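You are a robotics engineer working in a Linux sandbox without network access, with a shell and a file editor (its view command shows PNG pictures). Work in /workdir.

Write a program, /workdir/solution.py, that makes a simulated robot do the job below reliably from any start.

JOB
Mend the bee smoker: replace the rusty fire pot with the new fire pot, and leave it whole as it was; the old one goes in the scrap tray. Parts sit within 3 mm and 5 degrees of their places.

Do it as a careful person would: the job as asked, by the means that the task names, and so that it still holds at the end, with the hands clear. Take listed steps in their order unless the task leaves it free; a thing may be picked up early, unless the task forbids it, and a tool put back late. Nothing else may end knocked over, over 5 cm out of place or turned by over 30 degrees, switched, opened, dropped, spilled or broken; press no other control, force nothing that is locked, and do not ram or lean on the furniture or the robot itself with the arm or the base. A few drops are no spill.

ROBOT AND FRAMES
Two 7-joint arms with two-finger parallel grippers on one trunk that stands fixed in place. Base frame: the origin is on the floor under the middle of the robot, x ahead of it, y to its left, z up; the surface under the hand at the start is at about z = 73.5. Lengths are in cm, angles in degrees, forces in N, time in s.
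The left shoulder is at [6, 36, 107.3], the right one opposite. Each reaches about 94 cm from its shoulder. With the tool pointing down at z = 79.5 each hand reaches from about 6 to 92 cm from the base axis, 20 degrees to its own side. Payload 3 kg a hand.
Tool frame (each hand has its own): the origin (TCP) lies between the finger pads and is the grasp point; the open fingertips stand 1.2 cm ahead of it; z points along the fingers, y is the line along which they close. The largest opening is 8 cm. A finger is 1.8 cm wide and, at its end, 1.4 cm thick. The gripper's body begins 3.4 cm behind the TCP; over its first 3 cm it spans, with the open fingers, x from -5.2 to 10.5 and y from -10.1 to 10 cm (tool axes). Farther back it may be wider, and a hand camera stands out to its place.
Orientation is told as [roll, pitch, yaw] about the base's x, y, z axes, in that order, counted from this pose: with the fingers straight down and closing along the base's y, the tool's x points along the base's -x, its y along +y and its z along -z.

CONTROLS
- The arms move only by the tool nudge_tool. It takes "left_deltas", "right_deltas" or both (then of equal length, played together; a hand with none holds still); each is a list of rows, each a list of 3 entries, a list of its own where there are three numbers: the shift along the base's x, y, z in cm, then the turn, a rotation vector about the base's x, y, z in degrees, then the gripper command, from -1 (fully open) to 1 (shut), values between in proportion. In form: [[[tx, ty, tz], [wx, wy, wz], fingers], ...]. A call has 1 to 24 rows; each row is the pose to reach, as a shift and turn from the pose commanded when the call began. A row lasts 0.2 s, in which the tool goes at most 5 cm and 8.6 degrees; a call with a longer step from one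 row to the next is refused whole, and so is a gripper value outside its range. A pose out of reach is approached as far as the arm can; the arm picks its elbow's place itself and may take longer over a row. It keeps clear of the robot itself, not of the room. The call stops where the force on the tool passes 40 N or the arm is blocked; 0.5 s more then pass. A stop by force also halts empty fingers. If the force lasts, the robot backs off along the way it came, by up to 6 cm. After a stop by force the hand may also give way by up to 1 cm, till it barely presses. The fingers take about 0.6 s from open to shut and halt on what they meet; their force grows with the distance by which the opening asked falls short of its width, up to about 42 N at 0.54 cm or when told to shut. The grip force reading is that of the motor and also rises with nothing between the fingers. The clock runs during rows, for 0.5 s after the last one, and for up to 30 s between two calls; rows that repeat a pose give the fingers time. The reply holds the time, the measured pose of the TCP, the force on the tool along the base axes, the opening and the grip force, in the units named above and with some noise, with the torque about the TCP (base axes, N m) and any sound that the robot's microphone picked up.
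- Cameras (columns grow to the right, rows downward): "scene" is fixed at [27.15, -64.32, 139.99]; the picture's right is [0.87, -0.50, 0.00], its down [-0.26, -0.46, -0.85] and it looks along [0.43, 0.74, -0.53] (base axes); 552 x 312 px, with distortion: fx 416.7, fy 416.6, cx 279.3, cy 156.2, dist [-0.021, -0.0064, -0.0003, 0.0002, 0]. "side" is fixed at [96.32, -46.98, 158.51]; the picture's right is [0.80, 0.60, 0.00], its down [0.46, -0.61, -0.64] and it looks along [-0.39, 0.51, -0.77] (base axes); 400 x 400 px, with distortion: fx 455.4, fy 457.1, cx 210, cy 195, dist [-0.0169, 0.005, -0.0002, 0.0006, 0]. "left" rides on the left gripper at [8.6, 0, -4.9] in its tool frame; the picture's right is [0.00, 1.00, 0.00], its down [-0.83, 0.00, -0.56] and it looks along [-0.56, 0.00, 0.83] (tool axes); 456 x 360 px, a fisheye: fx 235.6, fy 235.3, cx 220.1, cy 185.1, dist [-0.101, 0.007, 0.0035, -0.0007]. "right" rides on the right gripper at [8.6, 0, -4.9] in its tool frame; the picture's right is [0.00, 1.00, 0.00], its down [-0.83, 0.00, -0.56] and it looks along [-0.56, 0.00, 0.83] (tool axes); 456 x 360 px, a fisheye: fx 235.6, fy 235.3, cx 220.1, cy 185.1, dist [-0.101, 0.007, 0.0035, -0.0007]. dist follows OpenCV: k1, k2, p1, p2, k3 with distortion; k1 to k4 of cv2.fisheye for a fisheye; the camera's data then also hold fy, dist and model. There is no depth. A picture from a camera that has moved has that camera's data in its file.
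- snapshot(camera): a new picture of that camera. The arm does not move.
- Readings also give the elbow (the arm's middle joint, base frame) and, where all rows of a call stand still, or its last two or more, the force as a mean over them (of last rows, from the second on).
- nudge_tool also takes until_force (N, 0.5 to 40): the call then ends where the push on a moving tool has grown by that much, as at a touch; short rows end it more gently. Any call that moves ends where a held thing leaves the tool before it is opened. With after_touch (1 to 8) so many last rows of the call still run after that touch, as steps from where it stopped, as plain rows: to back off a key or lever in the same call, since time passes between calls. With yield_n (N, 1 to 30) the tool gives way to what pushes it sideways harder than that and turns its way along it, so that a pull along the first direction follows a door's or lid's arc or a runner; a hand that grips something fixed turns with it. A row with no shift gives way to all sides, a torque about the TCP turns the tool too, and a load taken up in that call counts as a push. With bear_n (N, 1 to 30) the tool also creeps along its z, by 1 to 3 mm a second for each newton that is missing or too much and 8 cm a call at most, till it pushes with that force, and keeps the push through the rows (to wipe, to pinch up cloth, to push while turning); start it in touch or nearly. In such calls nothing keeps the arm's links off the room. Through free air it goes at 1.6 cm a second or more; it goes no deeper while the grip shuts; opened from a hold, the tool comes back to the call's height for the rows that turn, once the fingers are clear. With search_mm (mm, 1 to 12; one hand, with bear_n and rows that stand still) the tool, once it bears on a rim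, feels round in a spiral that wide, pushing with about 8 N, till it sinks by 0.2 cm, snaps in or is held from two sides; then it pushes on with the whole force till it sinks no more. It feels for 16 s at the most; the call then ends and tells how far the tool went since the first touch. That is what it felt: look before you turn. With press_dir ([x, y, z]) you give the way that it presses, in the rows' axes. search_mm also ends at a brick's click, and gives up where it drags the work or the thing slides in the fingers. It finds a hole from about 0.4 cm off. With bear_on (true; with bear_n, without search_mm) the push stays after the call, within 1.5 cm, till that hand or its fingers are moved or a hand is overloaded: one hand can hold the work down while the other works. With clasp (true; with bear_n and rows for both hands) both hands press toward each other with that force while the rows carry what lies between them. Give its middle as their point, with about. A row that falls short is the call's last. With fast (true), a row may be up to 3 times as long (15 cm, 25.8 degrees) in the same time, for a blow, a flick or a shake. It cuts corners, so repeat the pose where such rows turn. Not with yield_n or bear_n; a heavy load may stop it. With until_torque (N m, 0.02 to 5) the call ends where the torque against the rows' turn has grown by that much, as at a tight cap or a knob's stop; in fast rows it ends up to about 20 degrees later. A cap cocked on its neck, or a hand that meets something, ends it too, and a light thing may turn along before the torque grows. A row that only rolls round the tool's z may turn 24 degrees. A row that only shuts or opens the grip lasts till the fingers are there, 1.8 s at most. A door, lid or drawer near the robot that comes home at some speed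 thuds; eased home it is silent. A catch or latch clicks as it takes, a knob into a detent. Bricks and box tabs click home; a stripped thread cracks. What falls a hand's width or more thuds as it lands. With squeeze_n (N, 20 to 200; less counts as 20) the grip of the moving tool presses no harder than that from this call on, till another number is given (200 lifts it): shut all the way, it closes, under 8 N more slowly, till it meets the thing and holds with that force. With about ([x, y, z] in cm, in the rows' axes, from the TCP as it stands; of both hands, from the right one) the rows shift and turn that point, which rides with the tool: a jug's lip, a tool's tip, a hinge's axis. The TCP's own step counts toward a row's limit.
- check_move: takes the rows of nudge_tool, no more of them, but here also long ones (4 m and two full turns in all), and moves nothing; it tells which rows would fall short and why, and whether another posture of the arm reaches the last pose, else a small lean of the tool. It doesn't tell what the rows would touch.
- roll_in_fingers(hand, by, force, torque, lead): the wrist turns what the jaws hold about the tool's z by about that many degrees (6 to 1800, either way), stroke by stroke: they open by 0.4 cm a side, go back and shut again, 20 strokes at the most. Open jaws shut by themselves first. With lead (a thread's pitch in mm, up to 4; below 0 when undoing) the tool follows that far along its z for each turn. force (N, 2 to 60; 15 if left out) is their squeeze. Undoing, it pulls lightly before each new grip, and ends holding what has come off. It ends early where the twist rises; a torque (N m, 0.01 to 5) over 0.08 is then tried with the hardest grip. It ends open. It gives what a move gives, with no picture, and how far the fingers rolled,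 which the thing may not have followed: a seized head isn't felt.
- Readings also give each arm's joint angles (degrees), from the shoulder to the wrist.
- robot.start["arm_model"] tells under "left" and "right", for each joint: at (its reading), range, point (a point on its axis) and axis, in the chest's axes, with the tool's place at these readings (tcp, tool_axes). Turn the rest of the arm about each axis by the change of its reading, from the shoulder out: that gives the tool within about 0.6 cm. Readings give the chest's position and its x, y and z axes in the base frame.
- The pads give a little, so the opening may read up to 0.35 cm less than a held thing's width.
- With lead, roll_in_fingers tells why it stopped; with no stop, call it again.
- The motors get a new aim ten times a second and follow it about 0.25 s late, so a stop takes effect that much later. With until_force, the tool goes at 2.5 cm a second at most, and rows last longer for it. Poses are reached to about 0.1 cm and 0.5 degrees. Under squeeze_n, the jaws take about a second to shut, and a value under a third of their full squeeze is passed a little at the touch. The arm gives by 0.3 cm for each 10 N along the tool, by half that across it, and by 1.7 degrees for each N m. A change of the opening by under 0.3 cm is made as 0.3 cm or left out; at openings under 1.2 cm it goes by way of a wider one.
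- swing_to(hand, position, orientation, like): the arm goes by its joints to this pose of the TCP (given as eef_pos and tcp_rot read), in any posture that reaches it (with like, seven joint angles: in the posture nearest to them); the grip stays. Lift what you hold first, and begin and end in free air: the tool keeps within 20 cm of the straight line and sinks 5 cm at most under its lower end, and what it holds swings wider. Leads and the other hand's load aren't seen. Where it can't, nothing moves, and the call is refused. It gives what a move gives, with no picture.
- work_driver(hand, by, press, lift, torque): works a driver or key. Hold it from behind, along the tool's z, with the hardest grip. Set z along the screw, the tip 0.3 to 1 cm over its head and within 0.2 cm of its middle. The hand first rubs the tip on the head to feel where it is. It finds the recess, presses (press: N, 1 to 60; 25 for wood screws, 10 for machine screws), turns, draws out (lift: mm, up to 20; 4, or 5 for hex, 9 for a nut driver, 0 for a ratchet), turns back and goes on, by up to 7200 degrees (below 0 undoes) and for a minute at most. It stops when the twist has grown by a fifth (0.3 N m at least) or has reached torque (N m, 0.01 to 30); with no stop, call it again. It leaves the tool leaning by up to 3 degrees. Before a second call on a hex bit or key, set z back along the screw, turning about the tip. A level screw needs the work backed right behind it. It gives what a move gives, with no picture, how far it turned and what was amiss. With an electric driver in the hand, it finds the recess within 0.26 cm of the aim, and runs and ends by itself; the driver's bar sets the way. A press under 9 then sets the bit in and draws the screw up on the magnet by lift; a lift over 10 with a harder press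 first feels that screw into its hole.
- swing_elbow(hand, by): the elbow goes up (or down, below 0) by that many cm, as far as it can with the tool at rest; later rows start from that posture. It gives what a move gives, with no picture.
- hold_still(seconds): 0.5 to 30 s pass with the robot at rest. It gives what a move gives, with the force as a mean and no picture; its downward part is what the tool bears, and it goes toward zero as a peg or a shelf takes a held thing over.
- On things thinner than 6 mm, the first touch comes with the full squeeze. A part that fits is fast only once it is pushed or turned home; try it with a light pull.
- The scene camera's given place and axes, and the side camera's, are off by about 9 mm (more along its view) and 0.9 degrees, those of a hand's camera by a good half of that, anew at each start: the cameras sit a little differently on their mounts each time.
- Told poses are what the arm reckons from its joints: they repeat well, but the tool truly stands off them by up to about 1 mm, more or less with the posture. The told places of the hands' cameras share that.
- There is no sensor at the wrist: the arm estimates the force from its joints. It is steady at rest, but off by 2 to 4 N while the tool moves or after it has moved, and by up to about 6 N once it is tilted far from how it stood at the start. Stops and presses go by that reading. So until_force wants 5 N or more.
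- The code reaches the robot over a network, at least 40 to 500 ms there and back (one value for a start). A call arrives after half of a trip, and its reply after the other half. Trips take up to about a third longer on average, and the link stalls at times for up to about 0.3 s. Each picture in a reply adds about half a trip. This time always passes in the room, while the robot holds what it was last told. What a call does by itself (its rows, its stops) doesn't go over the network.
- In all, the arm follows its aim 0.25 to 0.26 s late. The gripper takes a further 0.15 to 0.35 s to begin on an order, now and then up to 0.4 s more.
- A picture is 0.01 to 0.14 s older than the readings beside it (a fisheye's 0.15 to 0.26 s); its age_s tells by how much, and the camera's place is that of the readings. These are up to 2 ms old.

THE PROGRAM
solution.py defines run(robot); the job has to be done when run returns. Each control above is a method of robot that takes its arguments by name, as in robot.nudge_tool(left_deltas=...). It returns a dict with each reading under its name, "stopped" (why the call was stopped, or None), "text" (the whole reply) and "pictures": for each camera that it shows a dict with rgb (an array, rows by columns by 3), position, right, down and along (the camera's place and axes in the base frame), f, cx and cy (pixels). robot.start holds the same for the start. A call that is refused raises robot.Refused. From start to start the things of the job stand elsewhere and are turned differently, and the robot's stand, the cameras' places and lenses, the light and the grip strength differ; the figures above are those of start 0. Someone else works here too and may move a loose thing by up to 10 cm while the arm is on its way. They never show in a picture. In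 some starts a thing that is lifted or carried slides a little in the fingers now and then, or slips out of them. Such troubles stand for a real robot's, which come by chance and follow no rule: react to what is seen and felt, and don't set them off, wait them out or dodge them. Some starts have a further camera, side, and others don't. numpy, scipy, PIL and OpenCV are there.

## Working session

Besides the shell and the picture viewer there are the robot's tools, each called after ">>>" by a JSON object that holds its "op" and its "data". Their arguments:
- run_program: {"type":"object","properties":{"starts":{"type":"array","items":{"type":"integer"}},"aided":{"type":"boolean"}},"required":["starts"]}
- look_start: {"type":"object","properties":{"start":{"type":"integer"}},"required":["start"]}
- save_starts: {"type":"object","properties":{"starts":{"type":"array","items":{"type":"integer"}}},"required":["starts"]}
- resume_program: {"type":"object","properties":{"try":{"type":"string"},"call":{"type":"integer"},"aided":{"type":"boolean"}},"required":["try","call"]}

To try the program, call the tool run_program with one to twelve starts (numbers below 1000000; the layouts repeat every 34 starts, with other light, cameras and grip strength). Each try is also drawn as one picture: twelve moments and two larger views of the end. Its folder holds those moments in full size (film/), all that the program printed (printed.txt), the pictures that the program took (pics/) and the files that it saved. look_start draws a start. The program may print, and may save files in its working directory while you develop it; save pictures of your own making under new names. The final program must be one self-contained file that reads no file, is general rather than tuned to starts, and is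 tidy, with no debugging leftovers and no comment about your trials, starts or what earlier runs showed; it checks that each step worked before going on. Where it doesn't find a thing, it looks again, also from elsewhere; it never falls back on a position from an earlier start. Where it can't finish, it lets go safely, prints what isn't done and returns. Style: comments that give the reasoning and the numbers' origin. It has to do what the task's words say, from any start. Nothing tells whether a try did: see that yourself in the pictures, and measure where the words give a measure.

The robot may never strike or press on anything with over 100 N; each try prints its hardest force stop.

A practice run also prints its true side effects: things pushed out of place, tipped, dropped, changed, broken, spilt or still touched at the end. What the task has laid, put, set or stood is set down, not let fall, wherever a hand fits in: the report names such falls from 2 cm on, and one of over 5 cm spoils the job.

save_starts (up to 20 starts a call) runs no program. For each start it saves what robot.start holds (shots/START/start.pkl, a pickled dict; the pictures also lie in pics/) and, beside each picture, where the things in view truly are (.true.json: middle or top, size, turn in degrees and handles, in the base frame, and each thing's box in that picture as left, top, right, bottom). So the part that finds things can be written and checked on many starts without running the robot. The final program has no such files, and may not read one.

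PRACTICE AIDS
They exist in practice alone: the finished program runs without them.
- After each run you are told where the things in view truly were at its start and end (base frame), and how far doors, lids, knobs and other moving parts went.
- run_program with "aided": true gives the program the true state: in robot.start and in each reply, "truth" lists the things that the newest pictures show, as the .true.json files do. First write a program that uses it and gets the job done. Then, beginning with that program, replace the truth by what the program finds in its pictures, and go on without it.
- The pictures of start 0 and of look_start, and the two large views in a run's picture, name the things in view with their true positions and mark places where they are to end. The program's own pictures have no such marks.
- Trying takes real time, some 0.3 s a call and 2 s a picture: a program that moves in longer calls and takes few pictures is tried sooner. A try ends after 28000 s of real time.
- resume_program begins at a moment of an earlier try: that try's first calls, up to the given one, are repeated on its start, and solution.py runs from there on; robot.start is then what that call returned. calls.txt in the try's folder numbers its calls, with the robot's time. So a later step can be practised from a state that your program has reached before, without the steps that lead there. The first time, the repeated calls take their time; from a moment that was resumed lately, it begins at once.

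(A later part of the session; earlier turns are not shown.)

```bash
cd /workdir && cat src/60_steps* dbg.py
```

```text
# ---------------------------------------------------------------- the job

class Job(Planner):
    def __init__(self, robot):
        super().__init__(robot)
        self.taken_at = None                            # the tool's pose at the last grasp
        self.refits = 0

    def take(self, arm, thing, grasp):
        """Hovers over the thing, looks again, comes down and grips."""
        arm.fingers = 1 - 2 * thing.opening / FULL_OPENING
        self.travel(arm, lift(HOVER) @ thing.pose @ grasp)
        if self.look(*([self.smoker] if thing.holder is self.smoker else []), thing):
            raise Trouble(f"the {thing.name} has been moved")
        goal = thing.pose @ grasp
        arm.settle(lift(2.5) @ goal)
        if self.lower(arm, goal, 0) > 0.5:
            raise Trouble(f"the fingers met something on the way down to the {thing.name}")
        arm.set_fingers(0)
        if abs(arm.opening - thing.width + 0.1) > 0.4:  # the pads give, so it reads a little under the width
            raise Trouble(f"the fingers missed the {thing.name}")
        thing.put(thing.pose, arm)
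        thing.local[1, 3] -= apply(thing.local, thing.grip[None])[0, 1]      # the fingers centre what they take
        thing.placed, self.taken_at = False, arm.pose

    def lower(self, arm, goal, beyond=0.4):
        """Straight down till something bears, or that far past the goal. Gives the height left over the goal."""
        for _ in range(3):
            height = arm.pose[2, 3]
            reply = arm.trace([lift(-beyond) @ goal], 0.11, until_force=6)
            # The force reading drifts in motion, so a stop is believed only if the hand will not go on.
            if not reply["stopped"] or arm.pose[2, 3] - goal[2, 3] < 0.25 or height - arm.pose[2, 3] < 0.3:
                break
        return arm.pose[2, 3] - goal[2, 3]

    def let_go(self, thing):
        arm = thing.holder
        self.lay(thing, thing.pose)
        arm.set_fingers(thing.opening)
        arm.glide(lift(HOVER) @ arm.pose)

    def lift_clear(self, thing):
        arm = thing.holder
        if arm.trace([lift(self.surroundings(thing, thing.pose)[1]) @ arm.pose], 0.35)["stopped"]:
            raise Trouble(f"the {thing.name} is caught")

    def pick_up(self, thing, places, free_turn):
        """Takes the thing so that it can go to one of the places. Gives its pose there, or None if it can't."""
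        if not thing.held:
            arm, grasp = self.plan_pick(thing, places, free_turn)
            if arm is None:
                return None
            lay_flat = not thing.standing
            self.stand_by(self.other(arm), thing.centre)
            self.take(arm, thing, grasp)
            self.lift_clear(thing)
            if lay_flat:                                # held by one end, it may have swung in the fingers
                self.look(thing)
        return self.plan_drop(thing, places, free_turn)

    def line_up(self, thing, goal, height, target=None):
        """Holds the thing that high over its goal, by eye. The goal goes along with the target, if there is one.
        Gives the tool's pose for the goal."""
        arm, targets = thing.holder, [] if target is None else [target]
        goal = goal if target is None else inverse(target.pose) @ goal

        def aim():
            return (goal if target is None else target.pose @ goal) @ inverse(thing.local)
        for _ in range(4):
            shifted = self.look(thing, *targets)
            far, angle = gap_between(arm.pose, lift(height) @ aim())
            if shifted:
                self.travel(arm, lift(height) @ aim())
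            arm.settle(lift(height) @ aim())
            if far < 0.4 and angle < 2.5:
                return aim()
        raise Trouble(f"the {thing.name} could not be lined up")

    def bring_over(self, thing, goal, target=None):
        """Carries the thing to just over its goal. At the smoker, the other camera comes near to help."""
        arm, height = thing.holder, self.surroundings(thing, goal)[1] + 0.6
        self.stand_by(self.other(arm), place_of(goal))
        self.travel(arm, lift(height) @ goal @ inverse(thing.local))
        if target is self.smoker:
            self.view_from(self.other(arm), place_of(target.pose) + CAN_RIM * UP, -30, 32, 32)
        return self.line_up(thing, goal, height, target)

    def set_down(self, thing, goal, target=None):
        if self.lower(thing.holder, self.bring_over(thing, goal, target)) > 1:
            raise Trouble(f"the {thing.name} met something before it stood")
        self.let_go(thing)
        self.look(*([] if target is None else [target]), thing)

    def park(self, thing):
        """Stands the thing on a free part of the bench, from where it can be taken anew."""
        goal = self.pick_up(thing, self.free_spots(thing), True)
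        if goal is None:
            raise Trouble(f"no way to move the {thing.name}")
        self.set_down(thing, goal)

    # ------------------------------------------------------------ the steps

    def take_nozzle_off(self):
        """The nozzle sits tighter than the smoker weighs. So one hand holds the bellows down, and the other
        rocks the nozzle off by its knob, which takes less force than a straight pull."""
        puller, grasp, press = self.plan_pull()
        if puller is None:
            raise Trouble("the two hands can't both reach the smoker")
        holder = self.other(puller)
        self.stand_by(puller, self.smoker.centre)
        holder.fingers = 1
        self.travel(holder, lift(HOVER) @ self.smoker.pose @ press)
        if self.look(self.smoker):
            raise Trouble("the smoker has been moved")
        holder.settle(lift(1.5) @ self.smoker.pose @ press)
        if not holder.glide(lift(-1.2) @ self.smoker.pose @ press, 0.06, until_force=5)["stopped"]:
            raise Trouble("the fingers did not meet the bellows")
        self.take(puller, self.nozzle, grasp)
        body, held = self.smoker.pose, inverse(self.nozzle.local)
        start = puller.pose @ inverse(body @ rocking(0) @ held)
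        puller.trace([start @ lift(a / 30) @ body @ rocking(a) @ held for a in range(2, 13, 2)], 0.12)
        puller.trace([lift(1) @ puller.pose, lift(2.4) @ self.taken_at], 0.12)
        self.look(self.nozzle, self.smoker)             # a smoker that had come along would not be on the bench
        self.lift_clear(self.nozzle)
        holder.glide(lift(2) @ holder.pose)

    def scrap_old_pot(self):
        places = self.tray.pose @ shift(box((0, -3, 3), [0], [TRAY_FLOOR]))
        goal = self.pick_up(self.old_pot, places, True)
        if goal is None and not self.old_pot.held and self.in_tray(self.old_pot):
            self.old_pot.placed = True                  # it has fallen in where no fingers get at it
        elif goal is None:
            self.park(self.old_pot)
        else:
            self.set_down(self.old_pot, goal, self.tray)
            self.old_pot.placed = self.in_tray(self.old_pot)

    def fit_new_pot(self):
        pot = self.new_pot
        goal = self.pick_up(pot, (self.smoker.pose @ lift(CAN_FLOOR))[None], True) if tilt_of(pot.pose) < 30 else None
        if goal is None:
            return self.park(pot)
        self.set_down(pot, goal, self.smoker)
        # The can leaves 5 mm of play and the task allows 3. Beyond two more tries the measure itself is in doubt.
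        pot.placed = pot.holder is self.smoker and (norm(place_of(pot.local)[:2]) < 0.25 or self.refits >= 2)
        self.refits += not pot.placed

    def put_nozzle_on(self):
        nozzle, smoker = self.nozzle, self.smoker
        goal = self.pick_up(nozzle, (smoker.pose @ lift(NOZZLE_SEAT))[None], False)
        if goal is None:
            return self.park(nozzle)
        arm = nozzle.holder
        if self.lower(arm, lift(1.8) @ self.bring_over(nozzle, goal, smoker), 0) > 0.4:
            raise Trouble("the nozzle did not go over the fire pot")
        home = self.line_up(nozzle, smoker.pose @ lift(NOZZLE_SEAT), 1.8, smoker)
        # Push fits take 5 to 45 N. The push goes on for a quarter second after its stop, so the faster it is, the
        # further it passes the force asked: by about 5 N at the first pace and 15 N at the last.
        for force, pace in ((22, 0.04), (36, 0.04), (38, 0.07)):
            snapped = "snap" in arm.trace([lift(-2.2) @ home], pace, until_force=force)["text"]
            if snapped:
                break
        if arm.pose[2, 3] < home[2, 3]:
            arm.glide(home, 0.2)                        # ease off, so that nothing springs when the fingers open
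        self.let_go(nozzle)
        self.look(smoker, nozzle)
        error = inverse(smoker.pose @ lift(NOZZLE_SEAT)) @ nozzle.pose
        far, angle = gap_between(np.eye(4), error)
        nozzle.placed = far < 0.35 and angle < 5 and (snapped or error[2, 3] < 0.12)
        if nozzle.placed:
            nozzle.put(nozzle.pose, smoker, fast=True)

    def next_step(self):
        """What is to be done next, going by where the things are; None when all is done."""
        nozzle, mended = self.nozzle, self.old_pot.placed and self.new_pot.placed
        if nozzle.placed and mended:
            return None
        if not nozzle.held and gap_between(nozzle.pose, self.smoker.pose @ lift(NOZZLE_SEAT))[0] < 1.2:
            return self.take_nozzle_off
        if not (mended if nozzle.held else nozzle.standing and not self.in_tray(nozzle)):
            return lambda: self.park(nozzle)
        if not self.old_pot.placed:
            return self.scrap_old_pot
        return self.put_nozzle_on if mended else self.fit_new_pot

    def regroup(self):
        """After a mishap: gets the hands clear, and finds what is no longer where it was."""
        for arm in sorted(self.arms, key=lambda a: self.load_of(a) is None):
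            thing = self.load_of(arm)
            if thing and gap_between(arm.pose, self.taken_at)[0] < 2.8:
                self.lower(arm, self.taken_at, 0)       # it has not come free, so it goes back
                self.let_go(thing)
            elif thing:
                self.lift_clear(thing)
            elif arm.pose[2, 3] < BENCH + 27:           # among the things, whose tops reach 24 cm
                arm.set_fingers(min(arm.opening + 1.6, FULL_OPENING) if arm.opening > 0.5 else 0)
                arm.glide(lift(HOVER) @ arm.pose)
        for arm in self.arms:
            if not self.load_of(arm):
                self.stand_by(arm)
        self.look()

    def work(self):
        self.survey()
        shaken = False
        for _ in range(30):                             # the job has five steps; the rest is for mishaps
            try:
                if shaken:
                    self.regroup()
                    shaken = False
                for thing in self.things:
                    if thing.lost:
                        self.find(thing)
                step = self.next_step()
                if step is None:
                    for arm in self.arms:
                        self.stand_by(arm)
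                    self.look(self.smoker, self.tray, self.old_pot)
                    self.old_pot.placed = self.in_tray(self.old_pot)
                    if self.old_pot.placed:
                        return
                else:
                    step()
            except (Trouble, self.robot.Refused) as trouble:
                print("Trouble:", trouble)
                shaken = True
        raise Hopeless("too many mishaps")

    def give_up(self):
        """Sets down what is held, straight below if need be, and draws the hands back."""
        for arm in self.arms:
            thing = self.load_of(arm)
            with suppress(Trouble, Hopeless, self.robot.Refused):
                if thing:
                    self.park(thing)
            with suppress(Trouble, self.robot.Refused):
                if thing and thing.held:
                    self.lower(arm, lift(BENCH - apply(thing.pose, thing.skin)[:, 2].min()) @ arm.pose)
                    self.let_go(thing)
        with suppress(Trouble, self.robot.Refused):
            self.regroup()


def run(robot):
    job = Job(robot)
    try:
        job.work()
        print("Done: the rusty fire pot is in the scrap tray, the new one is in the can, and the nozzle is back on.")
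    except (Trouble, Hopeless, robot.Refused) as trouble:
        job.give_up()
        left = [text for thing, text in ((job.old_pot, "rusty fire pot into the scrap tray"),
                                         (job.new_pot, "new fire pot into the can"),
                                         (job.nozzle, "nozzle back on")) if not thing.placed]
        print(f"Stopped: {trouble}. Not done: {', '.join(left) or 'the last check'}.")


# ---------------------------------------------------------------- development only
import pickle,time,traceback
NAMES={'smoker':'bee smoker','nozzle':'smoker nozzle','rusty fire pot':'rusty fire pot','new fire pot':'new fire pot','scrap tray':'scrap tray','leaflet':'smoker leaflet'}
MID={'smoker':[3.59,0,6.4],'nozzle':[-0.51,0,6],'rusty fire pot':[0,0,7.25],'new fire pot':[0,0,7.25],'scrap tray':[0,0,1.5]}
LOG=[]; TR={}; ST={'n':0,'t':0,'tag':'start','job':None}
np.set_printoptions(suppress=True,precision=2,linewidth=200)
class Spy:
    def __init__(s,r): s.r=r; s.start=r.start; s.Refused=r.Refused
    def __getattr__(s,k):
        def f(**kw):
            o=getattr(s.r,k)(**kw); ST['n']+=1; ST['t']=o.get('clock',ST['t'])
            h=[l for l in o['text'].split('\n') if 'heard' in l]
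            if h or (o['stopped'] and ('until_force' not in kw or 'as much as' not in o['stopped'])): print('      call',ST['n'],'t',ST['t'],(o['stopped'] or '')[:90],h)
            if kw.get('until_force',0)>20:
                side='left' if 'left_deltas' in kw else 'right'; print('      push',kw['until_force'],'z',o[side+'_eef_pos'][2],o[side+'_force'],bool(o['stopped']))
            note(o); return o
        return f
def note(o):
    j=ST['job']
    if not o.get('pictures'): return
    tr={t['name']:t for t in o.get('truth') or []}; TR.update({k:(v,ST['n']) for k,v in tr.items()})
    for c,p in o['pictures'].items():
        if c in('left','right'):
            LOG.append(dict(tag=ST['tag'],n=ST['n'],cam=c,pic=p,truth=tr,arms={a.side:dict(pose=a.pose,joints=a.joints,opening=a.opening,mount=a.mount) for a in j.arms},
               things={t.name:(t.pose,t.holder.side if t.held else None) for t in j.things},
               state={t.name:(t.local,t.holder and (t.holder.side if t.held else t.holder.name),t.fast,t.standing,t.placed) for t in j.things}))
def compare(things,tag,always=False):
    for t in things:
        d,n=TR.get(NAMES[t.name],(None,0))
        if d is None or t.name not in MID or t.lost or (ST['n']-n>2 and not always): continue
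        e=np.array(d['centre'])-apply(t.pose,np.array([MID[t.name]]))[0]
        yw=0 if 'pot' in t.name or d['tilt']>30 else wrap(d['yaw']-bearing(t.pose[:3,0]))
        if 'tray' in t.name: yw=wrap(2*yw)/2
        if norm(e)>0.25 or abs(yw)>2 or abs(d['tilt']-tilt_of(t.pose))>1.8: print('      OFF',tag,'view',len(LOG)-1,t.name,'held' if t.held else '',e.round(2),'yaw',round(yw,1),'tilt',d['tilt'],'believed',round(tilt_of(t.pose),1))
def wrapm(cls,name,pre=None,post=None):
    f=getattr(cls,name)
    def g(s,*a,**k):
        if pre: pre(s,*a,**k)
        r=f(s,*a,**k)
        if post: post(s,r,*a,**k)
        return r
    setattr(cls,name,g)
def head(name):
    def pre(s,*a,**k):
        ST['tag']=name; print(f"{name} {a[0].name if a else ''} [call {ST['n']} t {ST['t']:.0f} view {len(LOG)}]")
        if name!='survey':
            pickle.dump(dict(n=ST['n'],mounts={x.side:x.mount for x in s.arms},fingers={x.side:x.fingers for x in s.arms},not_bench=s.not_bench,taken_at=s.taken_at,last_seen={t.name:v for t,v in s.last_seen.items()},
               state={t.name:(t.local,t.holder and (t.holder.side if t.held else t.holder.name),t.fast,t.standing,t.placed) for t in s.things}),open(f"state_{ST['n']}.pkl",'wb'))
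    return pre
for n in('survey','take_nozzle_off','scrap_old_pot','fit_new_pot','put_nozzle_on','park','regroup','find'): wrapm(Job,n,head(n))
wrapm(Job,'survey',post=lambda s,r:(compare([s.smoker,s.tray,s.new_pot],'survey',True),print('   lost:',[t.name for t in s.things if t.lost]) if any(t.lost for t in s.things) else 0))
wrapm(Job,'look',post=lambda s,r,*a:compare(a,'look'))
wrapm(Job,'find',post=lambda s,r,t,*a:(print('   found',t.name,t.centre,'tilt',round(tilt_of(t.pose))),compare([t],'find')))
wrapm(Job,'locate',post=lambda s,r,v,t,*a,**k:print(f'      locate {t.name} {r.merit:.2f} share {r.share:.2f} col {r.colour:.2f} n {r.seen:.0f}',t.centre.round(1),round(tilt_of(t.pose))) if ST['tag']=='find' or r.merit<0.8 else 0)
wrapm(Job,'plan_pick',post=lambda s,r,t,*a:print('   pick',t.name,r[0] and r[0].side,r[0] and round(180-tilt_of(r[1]))))
wrapm(Job,'lower',post=lambda s,r,*a:print('   lower',round(r,2)) if abs(r)>0.25 else 0)
wrapm(Job,'fit_new_pot',post=lambda s,r:print('   pot off',place_of(s.new_pot.local)[:2],s.new_pot.placed))
wrapm(Job,'put_nozzle_on',post=lambda s,r:print('   nozzle off',place_of(inverse(s.smoker.pose@lift(NOZZLE_SEAT))@s.nozzle.pose),rotvec_between(s.smoker.pose,s.nozzle.pose),s.nozzle.placed))
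_init=Job.__init__
def init(s,robot):
    _init(s,robot); ST['job']=s; note(robot.start)
Job.__init__=init
_run=run
def run(robot):
    t0=time.process_time()
    try: _run(Spy(robot))
    finally:
        print('END call',ST['n'],'t',ST['t'],'cpu',round(time.process_time()-t0))
        pickle.dump((robot.start['arm_model'],LOG),open('views.pkl','wb'))
```

```bash
cd /workdir && cat src/20_kin* src/25_cam* src/30_motion*
```

```text
# ---------------------------------------------------------------- the arms' geometry

TOOL_DOWN = np.diag([-1.0, 1.0, -1.0, 1.0])   # the tool at roll = pitch = yaw = 0, from the task


def hand_balls(opening, inward):
    """Balls (x, y, z, radius) that cover a hand in its tool frame; sizes from the task and from its pictures."""
    balls = [(0, s * (opening / 2 + y), z, r) for s in (-1, 1)
             for y, z, r in ((0.7, 0.3, 0.9), (0.8, -0.9, 1.0), (1.4, -2.2, 1.3))]           # fingers
    balls += [(x, y, -4.6, 1.3) for x in (-1, 1) for y in np.linspace(-9, 9, 13)]            # face of the body
    balls += [(0, y, z, 3.2) for y in np.linspace(-7.4, 7.4, 7) for z in (-6.8, -8.6)]       # body
    balls += [(-4.1, y, z, 1.4) for y in (-1, 1) for z in (-6.1, -8.2)]                      # box on its back
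    balls += [(9.1, 0, -5.9, 2.2), (6.6, 0, -7.8, 1.2), (4.6, 0, -9.2, 1.2)]                 # camera and stick
    balls += [(0, 0, z, 4.9) for z in (-12.5, -16, -20, -24.5)]                              # flange, last joint
    balls += [(x, -6.3 * inward, -12.3, 2.8) for x in (-1.4, 1.4)]                           # its handle
    balls += [(0, 6.5 * inward, -11.3, 2.0)]                                                 # cable
    return np.array(balls, float)


class Chain:
    """Kinematics of one arm, from the model that the robot gives."""

    def __init__(self, start, side):
        model = start["arm_model"][side]
        chest = shift(start["chest position"])
        chest[:3, :3] = np.array(start["chest axes"]).T
        self.zero = np.array(model["at"], float)
        self.axes = unit(np.array(model["axis"]) @ chest[:3, :3].T)
        self.points = apply(chest, np.array(model["point"], float))
        self.low, self.high = np.array(model["range"], float).T
        tool = shift(model["tcp"])
        tool[:3, :3] = Rotation.from_matrix(np.array(model["tool_axes"]).T).as_matrix()
        self.tool = chest @ tool
        self.shoulder = self.points[0]
        self.inward = -np.sign(self.shoulder[1])            # the sense of a turn toward the other arm
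        self.cross = np.cross(np.eye(3), self.axes[:, None, :])

    def forward(self, joints):
        """The tool's pose, and a point and the axis of each joint."""
        angle = np.radians(joints - self.zero)[..., None, None]
        rot, offset, points, axes = np.eye(3), np.zeros(joints.shape[:-1] + (3,)), [], []
        for i, k in enumerate(self.cross):
            points.append(rot @ self.points[i] + offset)
            rot = rot @ (np.eye(3) + np.sin(angle[..., i, :, :]) * k + (1 - np.cos(angle[..., i, :, :])) * (k @ k))
            offset = points[-1] - rot @ self.points[i]
            axes.append(rot @ self.axes[i])
        pose = shift(offset)
        pose[..., :3, :3] = rot
        return pose @ self.tool, np.stack(points, -2), np.stack(axes, -2)

    def follow(self, joints, path):
        """Joint angles along a path, and how far the tool stays behind it (cm, with 3 degrees counted as 1 cm).

        The robot takes the least joint motion for each step, and so does this, hence both get the same elbow.
        """
        joints = np.broadcast_to(joints, path.shape[1:-2] + (7,))
        track, lag = [], []
        for goal in path:
            for _ in range(8):
                pose, points, axes = self.forward(joints)
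                error = np.concatenate([(place_of(goal) - place_of(pose)) / 100,
                                        np.radians(rotvec_between(pose, goal))], -1)
                behind = 100 * norm(error[..., :3]) + np.degrees(norm(error[..., 3:])) / 3
                if behind.max() < 0.05:
                    break
                jac = np.concatenate([np.cross(axes, place_of(pose)[..., None, :] - points) / 100, axes], -1)
                step = jac @ np.linalg.solve(np.swapaxes(jac, -1, -2) @ jac + 3e-5 * np.eye(6), error[..., None])
                joints = np.clip(joints + np.clip(np.degrees(step[..., 0]), -25, 25), self.low, self.high)
            track.append(joints)
            lag.append(behind)
        return np.array(track), np.array(lag)

    def slack(self, joints):
        """Degrees left to the nearest joint limit. The arm is at full stretch with its elbow at 27 degrees."""
        return np.minimum(np.minimum(joints - self.low, self.high - joints).min(-1), joints[..., 3] - 27)

    def balls(self, joints, opening):
        """Centres and radii of balls that cover the arm from the elbow on."""
        pose, points, axes = self.forward(joints)
        hand = hand_balls(opening, self.inward)
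        elbow, wrist, aside = points[..., 3, :], points[..., 5, :], axes[..., 5, :] * self.inward
        back = axes[..., 4, :] * np.sign(self.axes[4] @ (self.points[3] - self.points[5]))
        # The forearm reaches the wrist by a yoke on one side, which stands 13 cm off its axis.
        links = [(wrist, 5.6), (wrist + 7.2 * aside, 6.2), (wrist + 8 * back + 6.5 * aside, 5.6),
                 (wrist + 15 * back + 3.5 * aside, 6.2), (wrist + 22 * back, 6.5), (wrist + 30 * back, 7.0),
                 (elbow + 4 * aside, 8.0), (elbow - 4 * aside, 8.0)]
        centres = np.concatenate([apply(pose, hand[:, :3]), np.stack([c for c, _ in links], -2)], -2)
        return centres, np.concatenate([hand[:, 3], [r for _, r in links]])

    def to_polar(self, pose):
        """A tool pose as reach, bearing and height from the shoulder, then lean (two numbers) and roll.

        Ways that are straight in these numbers suit the joints. Roll is counted so that it stays in the last
        joint's range, whose middle lies 45 degrees inward; the hand turns the long way round where it must.
        """
        offset = place_of(pose) - self.shoulder
        angle = bearing(offset)
        rest = spin(-angle) @ pose @ TOOL_DOWN
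        lean = unit(np.cross(UP, rest[..., :3, 2])) * tilt_of(rest)[..., None]
        roll = bearing((turn(-lean) @ rest)[..., :3, 0])
        roll = 45 * self.inward + wrap(roll - 45 * self.inward)
        return np.stack([norm(offset[..., :2]), angle, offset[..., 2], lean[..., 0], lean[..., 1], roll], -1)

    def from_polar(self, polar):
        reach, angle, height, lean_x, lean_y, roll = np.moveaxis(np.asarray(polar, float), -1, 0)
        return (shift(self.shoulder) @ spin(angle) @ shift(np.stack([reach, 0 * reach, height], -1))
                @ turn(np.stack([lean_x, lean_y, 0 * reach], -1)) @ spin(roll) @ TOOL_DOWN)


def camera_pose(picture):
    pose = shift(picture["position"])
    pose[:3, :3] = Rotation.from_matrix(np.array([picture[k] for k in ("right", "down", "along")]).T).as_matrix()
    return pose


# ---------------------------------------------------------------- moving the arms

FULL_OPENING = 8.0
ROW_SHIFT, ROW_TURN = 4.5, 8.0                # a little under the 5 cm and 8.6 degrees that a row may hold


def want(value, enough):
    """A cost that is 0 where the value is enough and grows to 1 where it has come down to nothing."""
    return np.clip(1 - value / enough, 0, 3) ** 2


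class Arm:
    """One arm: its readings, and the rows that move it."""

    def __init__(self, robot, side, listen):
        self.robot, self.side, self.listen = robot, side, listen
        self.chain = Chain(robot.start, side)
        self.read(robot.start)
        self.fingers = max(1 - 2 * self.opening / FULL_OPENING, -1)
        self.mount = inverse(self.pose) @ camera_pose(robot.start["pictures"][side])

    def read(self, reply):
        self.pose = shift(reply[self.side + "_eef_pos"])
        self.pose[:3, :3] = Rotation.from_euler("xyz", reply[self.side + "_tcp_rot"], degrees=True).as_matrix()
        self.pose = self.pose @ TOOL_DOWN
        self.joints = np.array(reply[self.side + "_joint angles"], float)
        self.opening = reply[self.side + "_width"]
        self.force = np.array(reply[self.side + "_force"], float)

    def balls(self):
        return self.chain.balls(self.joints, self.opening)

    def play(self, poses, **options):
        """Sends the poses as rows, counted from the measured pose. Returns the last reply."""
        for first in range(0, len(poses), 20):
            part = np.asarray(poses[first:first + 20])
            rows = [[move.tolist(), twist.tolist(), float(self.fingers)] for move, twist in
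                    zip(place_of(part) - place_of(self.pose), rotvec_between(self.pose, part))]
            reply = self.robot.nudge_tool(**{self.side + "_deltas": rows}, **options)
            self.listen(reply)
            if reply["stopped"] or gap_between(self.pose, part[-1])[0] > 2:
                break
        return reply

    def trace(self, path, pace=1.0, **options):
        """Goes along the path at this share of the top speed, starting and ending gently."""
        path = np.concatenate([self.pose[None], path])
        far, angle = gap_between(path[:-1], path[1:])
        along = np.concatenate([[0], np.cumsum(np.maximum(far / ROW_SHIFT, angle / ROW_TURN) + 1e-6)])
        count = int(np.ceil(along[-1] / pace)) + 2
        speed = np.minimum(np.minimum(np.arange(1, count + 1), np.arange(count, 0, -1)), 2)
        at = np.interp(np.cumsum(speed) / speed.sum() * along[-1], along, np.arange(len(path)))
        index = np.minimum(at.astype(int), len(path) - 2)
        a, b, share = path[index], path[index + 1], (at - index)[:, None]
        poses = turn(share * rotvec_between(a, b)) @ a
        poses[:, :3, 3] = place_of(a) + share * (place_of(b) - place_of(a))
        return self.play(np.concatenate([poses, poses[-1:]]), **options)

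    def glide(self, goal, pace=0.5, **options):
        return self.trace(goal[None], pace, **options)

    def settle(self, goal):
        """Goes straight to a pose nearby and takes out what is left of the error."""
        for _ in range(3):
            far, angle = gap_between(self.pose, goal)
            if far < 0.08 and angle < 0.4:
                return
            if self.glide(goal)["stopped"]:
                break
        if max(np.array(gap_between(self.pose, goal)) / (0.4, 1.5)) > 1:
            raise Trouble(f"the {self.side} hand did not get to its place")

    def set_fingers(self, opening):
        """Opens or shuts the fingers and waits for them; they start up to 0.75 s late and take 0.6 s."""
        self.fingers = 1 - 2 * opening / FULL_OPENING
        if opening == 0 or abs(self.opening - opening) > 0.3:
            self.play([self.pose] * 5)


class Room:
    """What an arm has to keep clear of. Things that it is meant to come near are kept apart from the rest."""

    def __init__(self, things, other_arm=None, near=()):
        def tree(group):
            return cKDTree(np.concatenate([[place_of(NOWHERE)]] + [apply(t.pose, t.skin) for t in group]))
        self.far, self.near = tree([t for t in things if t not in near]), tree([t for t in things if t in near])
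        self.other = None if other_arm is None else other_arm.balls()

    @staticmethod
    def gaps(tree, centres, radii):
        return np.minimum(tree.query(centres, distance_upper_bound=radii.max() + 6)[0] - radii, 6).min(-1)

    def clearances(self, centres, radii):
        """The least gap to the far things and to the near ones; the bench counts among the near."""
        far = self.gaps(self.far, centres, radii)
        if self.other is not None:
            far = np.minimum(far, gap_of_balls(centres, radii, *self.other) - 1.5)
        over_bench = (centres[..., 2] - radii - BENCH).min(-1)
        return far, np.minimum(self.gaps(self.near, centres, radii), over_bench / 2)


def gap_of_balls(a, a_radii, b, b_radii):
    square = (a * a).sum(-1)[..., None] + (b * b).sum(-1)[..., None, :] - 2 * a @ np.swapaxes(b, -1, -2)
    return (np.sqrt(np.maximum(square, 0)) - a_radii[:, None] - b_radii).min((-1, -2))


def sweep(chain, a, b, steps):
    """The way from tool pose a to b that is straight in the arm's polar numbers, without a itself."""
    a, b = np.broadcast_arrays(chain.to_polar(a), chain.to_polar(b))
    return chain.from_polar(np.linspace(a, b, steps + 1)[1:])


def rate(arm, stations, room, opening):
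    """Weighs candidates, each a row of stations for the tool (stations x candidates). Gives their costs,
    infinite where out of reach or in the way of something, and the joint angles at the stations."""
    chain = arm.chain
    cost, track = np.zeros(stations.shape[1]), np.tile(arm.joints, stations.shape[:2] + (1,))
    alive = np.flatnonzero((norm(place_of(stations) - 20 * stations[..., :3, 2] - chain.shoulder) < 81).all(0))
    before, joints = arm.pose, arm.joints
    for k, station in enumerate(stations):
        if not len(alive):
            break
        way, lag = chain.follow(joints, sweep(chain, before, station[alive], 4 if k else 8))
        slack = chain.slack(way[-1])
        far, near = room.clearances(*chain.balls(way[-1], opening))
        cost[alive] = np.maximum(cost[alive], 2 * want(far, 4.5) + want(near, 1.3) + want(slack, 22))
        track[k, alive] = way[-1]
        good = (lag[-1] < 0.2) & (slack > 4) & (far > 0.8) & (near > -0.1)
        alive, before, joints = alive[good], station[alive[good]], way[-1][good]
    return np.where(np.isin(np.arange(len(cost)), alive), cost, np.inf), track


def find_way(arm, goal, room, load=None):
    """A clear path to the goal: straight if that is roomy, else by way of a raised or drawn-in stretch."""
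    chain = arm.chain
    rise, back = combinations([-99, -8, -4, 0, 3, 7, 12, 18, 25], [0, 6, 14, 24])
    ends = np.tile(chain.to_polar(np.stack([arm.pose, goal]))[:, None], (1, len(back), 1))
    ends[..., 0] = np.maximum(ends[..., 0] - back, np.minimum(ends[..., 0], 42))
    ends[..., 2] = np.maximum(ends[..., 2], ends[..., 2].max() + rise)
    a, b = chain.from_polar(ends)
    paths = np.concatenate([blend(arm.pose, a, 8), sweep(chain, a, b, 24), blend(b, goal, 8)])
    track, lag = chain.follow(arm.joints, paths)
    gap = np.minimum(*room.clearances(*chain.balls(track, arm.opening)))
    cost = (gap_between(paths[:-1], paths[1:])[0].sum(0) + gap_between(arm.pose, paths[0])[0]) / 100
    if load is not None:                                # a load is best kept low, and off the bench's edge
        points = apply(paths @ load.local, load.skin[::5])
        height = points[..., 2].min(-1) - BENCH
        gap = np.minimum(gap, np.minimum(room.gaps(room.far, points, np.zeros(1)), height))
        cost += height.max(0) / 15 + back / 24
    least = min(1.0, gap[0].max() - 0.3, gap[-1].max() - 0.3)
    slack = chain.slack(track)
    cost += 4 * want(gap, 5).mean(0) + 2 * want(gap.min(0), 3) + want(slack, 15).max(0)
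    cost[(lag.max(0) > 0.6) | (gap.min(0) < least)] = np.inf
    return paths[:, np.argmin(cost)] if np.isfinite(cost.min()) else None
```

```bash
cd /workdir && cat src/40_vision* src/45_eyes*
```

```text
# ---------------------------------------------------------------- measuring in pictures
# Only the hand cameras are used: they can be brought near, and their errors of mounting can be measured.

# How far a pose may be off, in cm along x, y, z and in degrees about them.
UNTOUCHED = (0.1, 0.1, 0.01, 0.05, 0.05, 0.7)
SLID = (2.0, 2.0, 0.01, 0.05, 0.05, 8.0)
LOOSE = (1.5, 1.5, 1.0, 8.0, 8.0, 8.0)
GRIPPED = (0.4, 0.06, 0.5, 1.5, 6.0, 1.5)     # in the tool's axes: flat pads let it swing about y, not much else
MOUNTED = (0.5, 0.5, 0.5, 0.6, 0.6, 0.6)      # a hand camera, from the task


def colour_likeness(shade, colour):
    """From 0 to 1: how well these shades (see COLOURS) fit a colour."""
    low, high = np.array(COLOURS[colour], np.float32).T
    inside = np.minimum(shade - low, high - shade) / np.float32([0.3, 0.07, 0.08]) + 0.5
    return np.clip(np.minimum(np.minimum(inside[..., 0], inside[..., 1]), inside[..., 2]), 0, 1)


def sample(image, pixels):
    pixels = pixels.astype(np.float32)
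    return cv2.remap(image, pixels, None, cv2.INTER_LINEAR, borderMode=cv2.BORDER_REPLICATE)


class View:
    """A picture of a hand camera, and where the robot stood in it."""

    def __init__(self, picture, arm, arms):
        self.arm, self.tool = arm, arm.pose
        self.focus, self.centre = np.array([picture["f"], picture["fy"]]), np.array([picture["cx"], picture["cy"]])
        self.lens = [*picture["dist"][::-1], 1]
        rgb = cv2.GaussianBlur(picture["rgb"].astype(np.float32), (0, 0), 0.6)
        self.size = np.array(rgb.shape[1::-1])
        self.balls = [np.concatenate(both) for both in zip(*[a.balls() for a in arms])]
        outside = norm(self.balls[0] - place_of(self.pose)) > self.balls[1] + 1.6      # all but the camera itself
        self.balls = [b[outside] for b in self.balls]
        grid = box(np.arange(42, 100, 2), np.arange(-50, 51, 2), [BENCH])
        bench = sample(rgb, self.pixels(grid)[None])[0][self.shows(grid, [])]
        wooden = (bench[:, 0] > 1.15 * bench[:, 2]) & (bench[:, 0] < 1.4 * bench[:, 1]) & (bench[:, 1] > 60)
        self.image = rgb / (np.median(bench[wooden], 0) if wooden.sum() > 20 else np.float32([185, 155, 110]))
        self.shade = np.log(self.image + 0.08) @ np.float32([[0, 1, 0], [1, -1, -1], [0, 0, 1]])

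    @property
    def pose(self):
        return self.tool @ self.arm.mount

    def pixels(self, points):
        local = (points - place_of(self.pose)) @ self.pose[:3, :3]
        off_axis = np.hypot(local[..., 0], local[..., 1]) + 1e-9
        angle = np.arctan2(off_axis, local[..., 2])
        bent = angle * np.polyval(self.lens, np.minimum(angle, 1.3) ** 2)
        return self.centre + self.focus * local[..., :2] * (bent / off_axis)[..., None]

    def within(self, pixels):
        """Whether they lie in the picture and in the fisheye's circle, which is about 230 pixels in radius."""
        return (np.abs(pixels - self.size / 2) < self.size / 2 - 4).all(-1) & (norm(pixels - self.size / 2) < 220)

    def depth(self, rays, things):
        """How far the camera sees along these rays before the robot or one of the things is in the way."""
        eye, (centres, radii) = place_of(self.pose), self.balls
        along = rays @ (centres - eye).T
        spare = radii ** 2 - norm(centres - eye) ** 2 + along ** 2
        far = np.where((spare > 0) & (along > 0), along - np.sqrt(np.abs(spare)), np.inf).min(-1)
        for thing in things:
            pose = thing.pose
            for solid in thing.solids:
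                far = np.minimum(far, solid.distance((eye - place_of(pose)) @ pose[:3, :3], rays @ pose[:3, :3]))
        return far

    def shows(self, points, things):
        offsets = points - place_of(self.pose)
        return self.within(self.pixels(points)) & (self.depth(unit(offsets), things) > norm(offsets) - 0.1)

    def depth_map(self, things):
        """The same for every fourth pixel; 0 outside the fisheye's circle."""
        pixels = np.stack(np.meshgrid(*[np.arange(0, n, 4) for n in self.size]), -1)
        bent = (pixels - self.centre) / self.focus
        table = np.linspace(0, 1.3, 200)
        angle = np.interp(norm(bent), table * np.polyval(self.lens, table ** 2), table)[..., None]
        rays = np.concatenate([unit(bent) * np.sin(angle), np.cos(angle)], -1) @ self.pose[:3, :3].T
        far = np.minimum(self.depth(rays.reshape(-1, 3), things), 200).reshape(pixels.shape[:2])
        return (far * self.within(pixels)).astype(np.float32)

    def edges(self, thing, things, reach):
        """Looks across the thing's outlines, this many cm each way, for edges that have its colour inside.

        Gives for each visible point of them its place, its normal and its pixels to the cm, and then the
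        distance (cm) and the strength (0 to 1) of an edge at each step across.
        """
        pose, eye = thing.pose, place_of(self.pose)
        outlines = [patch.outline((eye - place_of(pose)) @ pose[:3, :3]) for patch in thing.outlines]
        which = np.concatenate([np.full(len(p), k) for k, (p, _) in enumerate(outlines)])
        points = apply(pose, np.concatenate([p for p, _ in outlines]))
        normals = np.concatenate([n for _, n in outlines]) @ pose[:3, :3].T
        seen = self.shows(points + 0.12 * normals - 0.3 * unit(points - eye), things)
        if seen.sum() < 3:
            return None
        points, normals, which = points[seen], normals[seen], which[seen]
        pixels = self.pixels(points)
        across = (self.pixels(points + 0.01 * normals) - pixels) / 0.01
        scale = norm(across)
        half = int(np.clip(reach * np.median(scale), 4, 45)) + 3
        steps = np.arange(-half, half + 1)
        line = pixels[:, None] + steps[:, None] * unit(across)[:, None]
        colours, shades = sample(self.image, line), sample(self.shade, line)
        slope = norm(colours[:, 2:] - colours[:, :-2])
        before, peak, after = slope[:, 1:-3], slope[:, 2:-2], slope[:, 3:-1]
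        place = steps[3:-3] + np.clip((after - before) / (2 * (2 * peak - before - after) + 1e-6), -0.5, 0.5)
        strength = np.clip(peak / 0.15 - 0.3, 0, 1) * (peak > before) * (peak >= after) * self.within(line[:, 3:-3])
        for k, patch in enumerate(thing.outlines):
            if patch.colour is None or patch.mirror:
                strength[which == k] *= 0.4
            else:
                like = colour_likeness(shades[which == k], patch.colour)
                strength[which == k] *= np.clip(1.5 * (np.maximum(like[:, :-6], like[:, 1:-5])
                                                       - np.minimum(like[:, 5:-1], like[:, 6:])), 0.12, 1)
        return points, normals, scale, place / scale[:, None], strength


def nudged(pose, pivot, twist):
    """The pose after a small shift and turn, told in the axes of the pivot and about its origin."""
    return pivot @ shift(twist[:3]) @ turn(twist[3:]) @ inverse(pivot) @ pose


def lever(pivot, points, normals):
    """How far the points go along their normals for each cm and degree of a twist about the pivot."""
    axes = pivot[:3, :3]
    return np.concatenate([normals @ axes, np.radians(np.cross(points - place_of(pivot), normals) @ axes)], -1)


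def align(views, doubts, things, reach):
    """Shifts things, and cameras on their mounts, till the outlines lie on the edges of the views.

    doubts tells for each thing or arm how far it may be off. Edges count from `reach` cm off at first, and in
    the end only from a pixel or two. Gives for each thing how many points of outline are in sight, and how
    many of them found their edge.
    """
    column = {item: slice(6 * k, 6 * k + 6) for k, item in enumerate(doubts)}
    starts, pivots = {}, {}
    for item in doubts:
        starts[item] = pivots[item] = item.mount if isinstance(item, Arm) else item.local
        if isinstance(item, Thing):
            pivots[item] = np.eye(4) if item.held else shift(apply(item.local, item.grip[None])[0])
    stiffness = 1 / np.concatenate(list(doubts.values())) ** 2
    twist = np.zeros(len(stiffness))
    for blur in np.concatenate([np.geomspace(reach, 0.06, int(4 + 8 * np.sqrt(reach))), [0.06]]):
        hessian, gradient = np.diag(stiffness), -stiffness * twist
        tally = {item: np.zeros(2) for item in doubts if isinstance(item, Thing)}
        for view in views:
            for thing in things:
                mover = thing.holder if thing.fast else thing
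                found = view.edges(thing, things, 2.5 * blur) if mover in tally else None
                if found is None:
                    continue
                points, normals, scale, place, strength = found
                width = np.hypot(blur, 1.2 / scale)
                votes = strength * np.exp(-0.5 * (place / width[:, None]) ** 2)
                total = votes.sum(-1) + 1e-9
                # Neighbouring points share their errors, so it takes about eight to count as one.
                weight = total / (total + 0.25) / (8 * width ** 2 / 4)
                rows = np.zeros((len(points), len(twist)))
                frame = np.eye(4) if mover.holder is None else mover.holder.pose
                rows[:, column[mover]] = lever(frame @ shift(twist[column[mover]][:3]) @ pivots[mover], points, normals)
                if view.arm in column:
                    rows[:, column[view.arm]] = -lever(view.pose, points, normals)
                hessian = hessian + rows.T @ (rows * weight[:, None])
                gradient = gradient + rows.T @ (weight * (votes * place).sum(-1) / total)
                tally[mover] += len(points), (total > 0.2).sum()
        twist += np.linalg.solve(hessian, gradient)
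        for item in doubts:
            setattr(item, "mount" if isinstance(item, Arm) else "local",
                    nudged(starts[item], pivots[item], twist[column[item]]))
    return tally


class Likeness:
    """Tells how well the colours in some views bear out poses of a thing (and of what sits on it)."""

    def __init__(self, views, thing, things):
        group = [thing] + [t for t in things if t.holder is thing]
        self.patches = [(p, np.eye(4)) for p in thing.patches]
        self.patches += [(p, t.local) for t in group[1:] if t.fast for p in t.patches]
        self.views = [(v, v.depth_map([t for t in things if t not in group]),
                       {p.colour: colour_likeness(v.shade, p.colour) for p, _ in self.patches}) for v in views]

    def __call__(self, poses, step=1):
        """From -1 to 1 for each pose; a view that has little of it in sight counts as 0. step leaves out spots."""
        if len(poses) > 8000:
            return np.concatenate([self(part, step) for part in np.array_split(poses, 2)])
        agreed, seen = np.zeros((2, len(self.views), len(poses)))
        for patch, local in self.patches:
            frames = (poses @ local).astype(np.float32)
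            spots = apply(frames, patch.spots[::step].astype(np.float32))
            normals = patch.normals[::step].astype(np.float32) @ np.swapaxes(frames[:, :3, :3], 1, 2)
            for k, (view, depth, likeness) in enumerate(self.views):
                rays, pixels = spots - place_of(view.pose).astype(np.float32), view.pixels(spots)
                far = norm(rays)
                facing = -(rays * normals).sum(-1) / far
                weight = np.clip(2 * facing - 0.2, 0, 1) * (sample(depth, pixels / 4) > far - 1)
                if patch.mirror:
                    weight *= rays[..., 2] / far + 2 * facing * normals[..., 2] > 0.2
                agreed[k] += (weight * (2 * sample(likeness[patch.colour], pixels) - 1)).sum(-1)
                seen[k] += weight.sum(-1)
        return (agreed / (seen + 4 / step)).mean(0)


def distinct(poses, scores, thing, count):
    """The best poses, leaving out each that is much like a better one."""
    marks = apply(poses, np.array([thing.middle, thing.patches[-1].spots.mean(0)]))
    chosen, scores = [], scores.copy()
    while len(chosen) < count and scores.max() > -9:
        chosen.append(np.argmax(scores))
        scores[norm(marks - marks[chosen[-1]]).max(-1) < 3.5] = -9
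    return poses[chosen]


def hunt(likeness, thing, poses, doubt):
    """The few poses that fit the colours best: out of the many given, and then bettered by trial and error."""
    poses = poses[np.argsort(-likeness(poses, 5))[:2500]]
    poses = distinct(poses, likeness(poses), thing, 16)
    chance = np.random.default_rng(0)
    for share in (0.8, 0.6, 0.45, 0.3, 0.2):
        twists = chance.normal(size=(len(poses), 60, 6)) * doubt * (1, 1, 1, 1.6, 1.6, 1.6) * share
        twists[:, 0] = 0
        pivots = shift(apply(poses, thing.middle[None]))
        trials = pivots @ shift(twists[..., :3]) @ turn(twists[..., 3:]) @ inverse(pivots) @ poses[:, None]
        scores = likeness(trials.reshape(-1, 4, 4)).reshape(len(poses), -1)
        poses = trials[np.arange(len(poses)), scores.argmax(1)]
    scores = scores.max(1)
    return list(distinct(poses, np.where(scores > scores.max() - 0.25, scores, -9), thing, 4))


def resting(thing, turns, near, within, height=0, spacing=2.2):
    """Poses of the thing, turned in these ways, round a place; its lowest point is this high over the bench."""
    places = box(np.arange(30, 118, spacing), np.arange(-66, 67, spacing), [BENCH + height])
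    places = places[norm((places - near)[:, :2]) < within]
    turns = turns @ shift(-thing.middle)
    turns = lift(-apply(turns, thing.skin)[..., 2].min(-1)) @ turns
    return (shift(places)[:, None] @ turns).reshape(-1, 4, 4)


def turns_of(headings, tilts=(0,), rolls=(0,)):
    heading, tilt, roll = combinations(headings, tilts, rolls)
    return spin(heading) @ spin(tilt, axis=1) @ spin(roll)
# ---------------------------------------------------------------- knowing where the things are

BENCH_MIDDLE = np.array([68.0, 0.0, BENCH])   # the middle of what both arms reach

# How well a pose fits some views: the share of the outline's points in sight that lie on an edge, how far the
# colours agree (-1 to 1), and both in one number. True poses have a merit of about 1, false ones mostly under 0.7.
Fit = namedtuple("Fit", "merit share colour seen local")


class Scene:
    """The things of the job, with their poses kept up to date from pictures."""

    def __init__(self):
        self.smoker, self.nozzle, self.tray, self.leaflet = make_smoker(), make_nozzle(), make_tray(), make_leaflet()
        self.old_pot, self.new_pot = make_pot("rusty fire pot", True), make_pot("new fire pot", False)
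        self.things = [self.smoker, self.leaflet, self.tray, self.nozzle, self.old_pot, self.new_pot]
        self.nozzle.put(NOWHERE @ lift(NOZZLE_SEAT), self.smoker, fast=True)
        self.old_pot.put(NOWHERE @ lift(CAN_FLOOR), self.smoker, standing=True)
        self.not_bench = None

    def map_bench(self, views):
        """Notes the places that are not bench: beyond its edges, or under things that the job has no use for."""
        xs, ys = np.arange(20, 110, 2), np.arange(-60, 61, 2)
        grid = box(xs, ys, [BENCH])
        votes = sum(view.shows(grid, self.things) * (
            colour_likeness(sample(view.shade, view.pixels(grid)[None])[0], "bench") - 0.25) for view in views)
        covered = self.footprints().query(grid[:, :2])[0] < 3
        bench = ndimage.median_filter(((votes > 0) | covered).reshape(len(xs), len(ys)), 5, mode="constant")
        self.not_bench = cKDTree(grid[~bench.ravel(), :2])

    def footprints(self, without=None):
        return cKDTree(np.concatenate([apply(t.pose, t.skin)[:, :2] for t in self.things if t is not without]))

    def in_can(self, thing):
        spot = place_of(inverse(self.smoker.pose) @ thing.pose)
        return norm(spot[:2]) < 2 and abs(spot[2]) < 2 and tilt_of(thing.pose) < 10

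    def in_tray(self, thing):
        """Whether all of it is within the tray's walls and it reaches down to the floor."""
        skin = apply(inverse(self.tray.pose) @ thing.pose, thing.skin)
        return (np.abs(skin[:, :2]).max(0) < (9.6, 6.6)).all() and abs(skin[:, 2].min() - TRAY_FLOOR) < 1

    def lay(self, thing, pose):
        """Notes a loose thing's pose. If that is about upright and about on a floor, it stands flat there."""
        thing.put(pose)
        in_can, in_tray = thing.width and self.in_can(thing), thing.width and self.in_tray(thing)
        floor = BENCH + (CAN_FLOOR if in_can else TRAY_FLOOR if in_tray else 0)
        if tilt_of(pose) < 10 and pose[2, 3] < floor + 1.5:
            thing.put(shift([*place_of(pose)[:2], floor]) @ spin(bearing(pose[:3, 0])),
                      self.smoker if in_can else None, standing=True)

    def fit(self, views, likeness, thing, start, doubt, reach):
        thing.local = start
        seen, found = align(views, {thing: doubt}, self.things, reach)[thing]
        colour = likeness(thing.pose[None])[0]
        return Fit(found / (seen + 20) + colour / 2, found / max(seen, 1), colour, seen, thing.local)

    def guesses(self, thing, near, within, standing):
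        """The poses in which the thing may have come to rest round a place, as sets with their doubts."""
        def poses(*turns, **options):
            return resting(thing, turns_of(*turns), near, within, **options)
        all_round = np.arange(0, 360, 30)
        if thing in (self.old_pot, self.new_pot):
            yield poses([0], spacing=1.2), SLID
            if not standing:
                yield poses(np.arange(0, 360, 20), [90]), SLID
                yield poses(np.arange(0, 360, 20), [90], height=1), LOOSE       # it may lean on the tray
        else:
            yield poses(np.arange(-40, 41, 10) if thing is self.leaflet else all_round), SLID
            if thing is self.nozzle and not standing:
                yield poses(all_round, [111.5], [-95.7, 95.7]), SLID            # on its seam, knob and spout
                yield poses(all_round, [100], np.arange(-120, 121, 60)), LOOSE
                yield resting(thing, turns_of(all_round, [0, 25], all_round), place_of(self.smoker.pose), 6,
                              CAN_RIM), LOOSE                                   # fallen back on the can

    def overlaps(self, thing, poses):
        """Whether a part would have its middle within 2 cm of another thing; all three are thicker than that."""
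        middles = apply(poses, thing.middle[None])[:, 0]
        others = [t for t in self.things if thing.width and t is not thing and not t.lost]
        return np.any([np.zeros(len(poses))] + [solid.over_planes(apply(inverse(t.pose), middles)).max(-1) < 2
                                                for t in others for solid in t.solids], 0)

    def locate(self, views, thing, near=BENCH_MIDDLE, within=99, standing=False):
        """Hunts for a loose thing. Gives the best fit, and leaves the thing there."""
        likeness, pots = Likeness(views, thing, self.things), (self.old_pot, self.new_pot)
        starts = [(pose, doubt) for poses, doubt in self.guesses(thing, near, within, standing) if len(poses)
                  for pose in hunt(lambda p, step=1: likeness(p, step) - self.overlaps(thing, p), thing, poses, doubt)]
        if thing in pots:
            flip = lift(POT_HEIGHT) @ spin(180, axis=1)                         # its two ends look much alike
            starts += [(pose @ flip, doubt) for pose, doubt in starts if tilt_of(pose) > 45]
            if not any(pot.holder is self.smoker for pot in pots if pot is not thing):
                starts.append((self.smoker.pose @ lift(CAN_FLOOR), SLID))
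        fits = []
        for pose, doubt in starts:
            self.lay(thing, pose)
            thing.put(thing.pose)
            fit = self.fit(views, likeness, thing, thing.local, doubt, 1.2)
            fits.append(fit._replace(merit=fit.merit - 0.05 * (doubt is LOOSE)))    # the simpler story wins a tie
        best = max(fits, key=lambda fit: fit.merit)
        self.lay(thing, best.local)
        return best

    def measure(self, views, thing):
        """Measures a thing where it was: first as if untouched, then as if shifted. Says whether it is there."""
        likeness, start = Likeness(views, thing, self.things), thing.local
        doubt = np.array(GRIPPED if thing.held else SLID if thing.standing else LOOSE)
        best = self.fit(views, likeness, thing, start, doubt / 10, 0.25)
        if best.seen < 30:                              # too little of it shows to tell either way
            return True
        swings = np.arange(-90, 91, 12) if thing.held and best.merit < 0.65 else []
        for pose in [start] + [spin(angle, axis=1) @ start for angle in swings]:
            fit = self.fit(views, likeness, thing, pose, doubt, 1.2)
            best = fit if fit.merit > best.merit + 0.03 else best
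        thing.local = best.local
        if best.share < 0.7 and not thing.held:
            kept = thing.pose, thing.holder, thing.fast, thing.standing
            fit = self.locate(views, thing, thing.centre, 7, thing.standing)
            if fit.merit > best.merit + 0.08:
                best = fit
            else:
                thing.put(*kept)
        return best.merit > 0.55 or best.share > 0.6

    def gone(self, views, thing):
        """Whether the views show that a thing is no longer where it was."""
        start = thing.local
        fit = self.fit(views, Likeness(views, thing, self.things), thing, start, np.array(SLID) / 10, 0.25)
        thing.local = start
        return fit.seen > 30 and fit.share < 0.35 and fit.colour < -0.1
```

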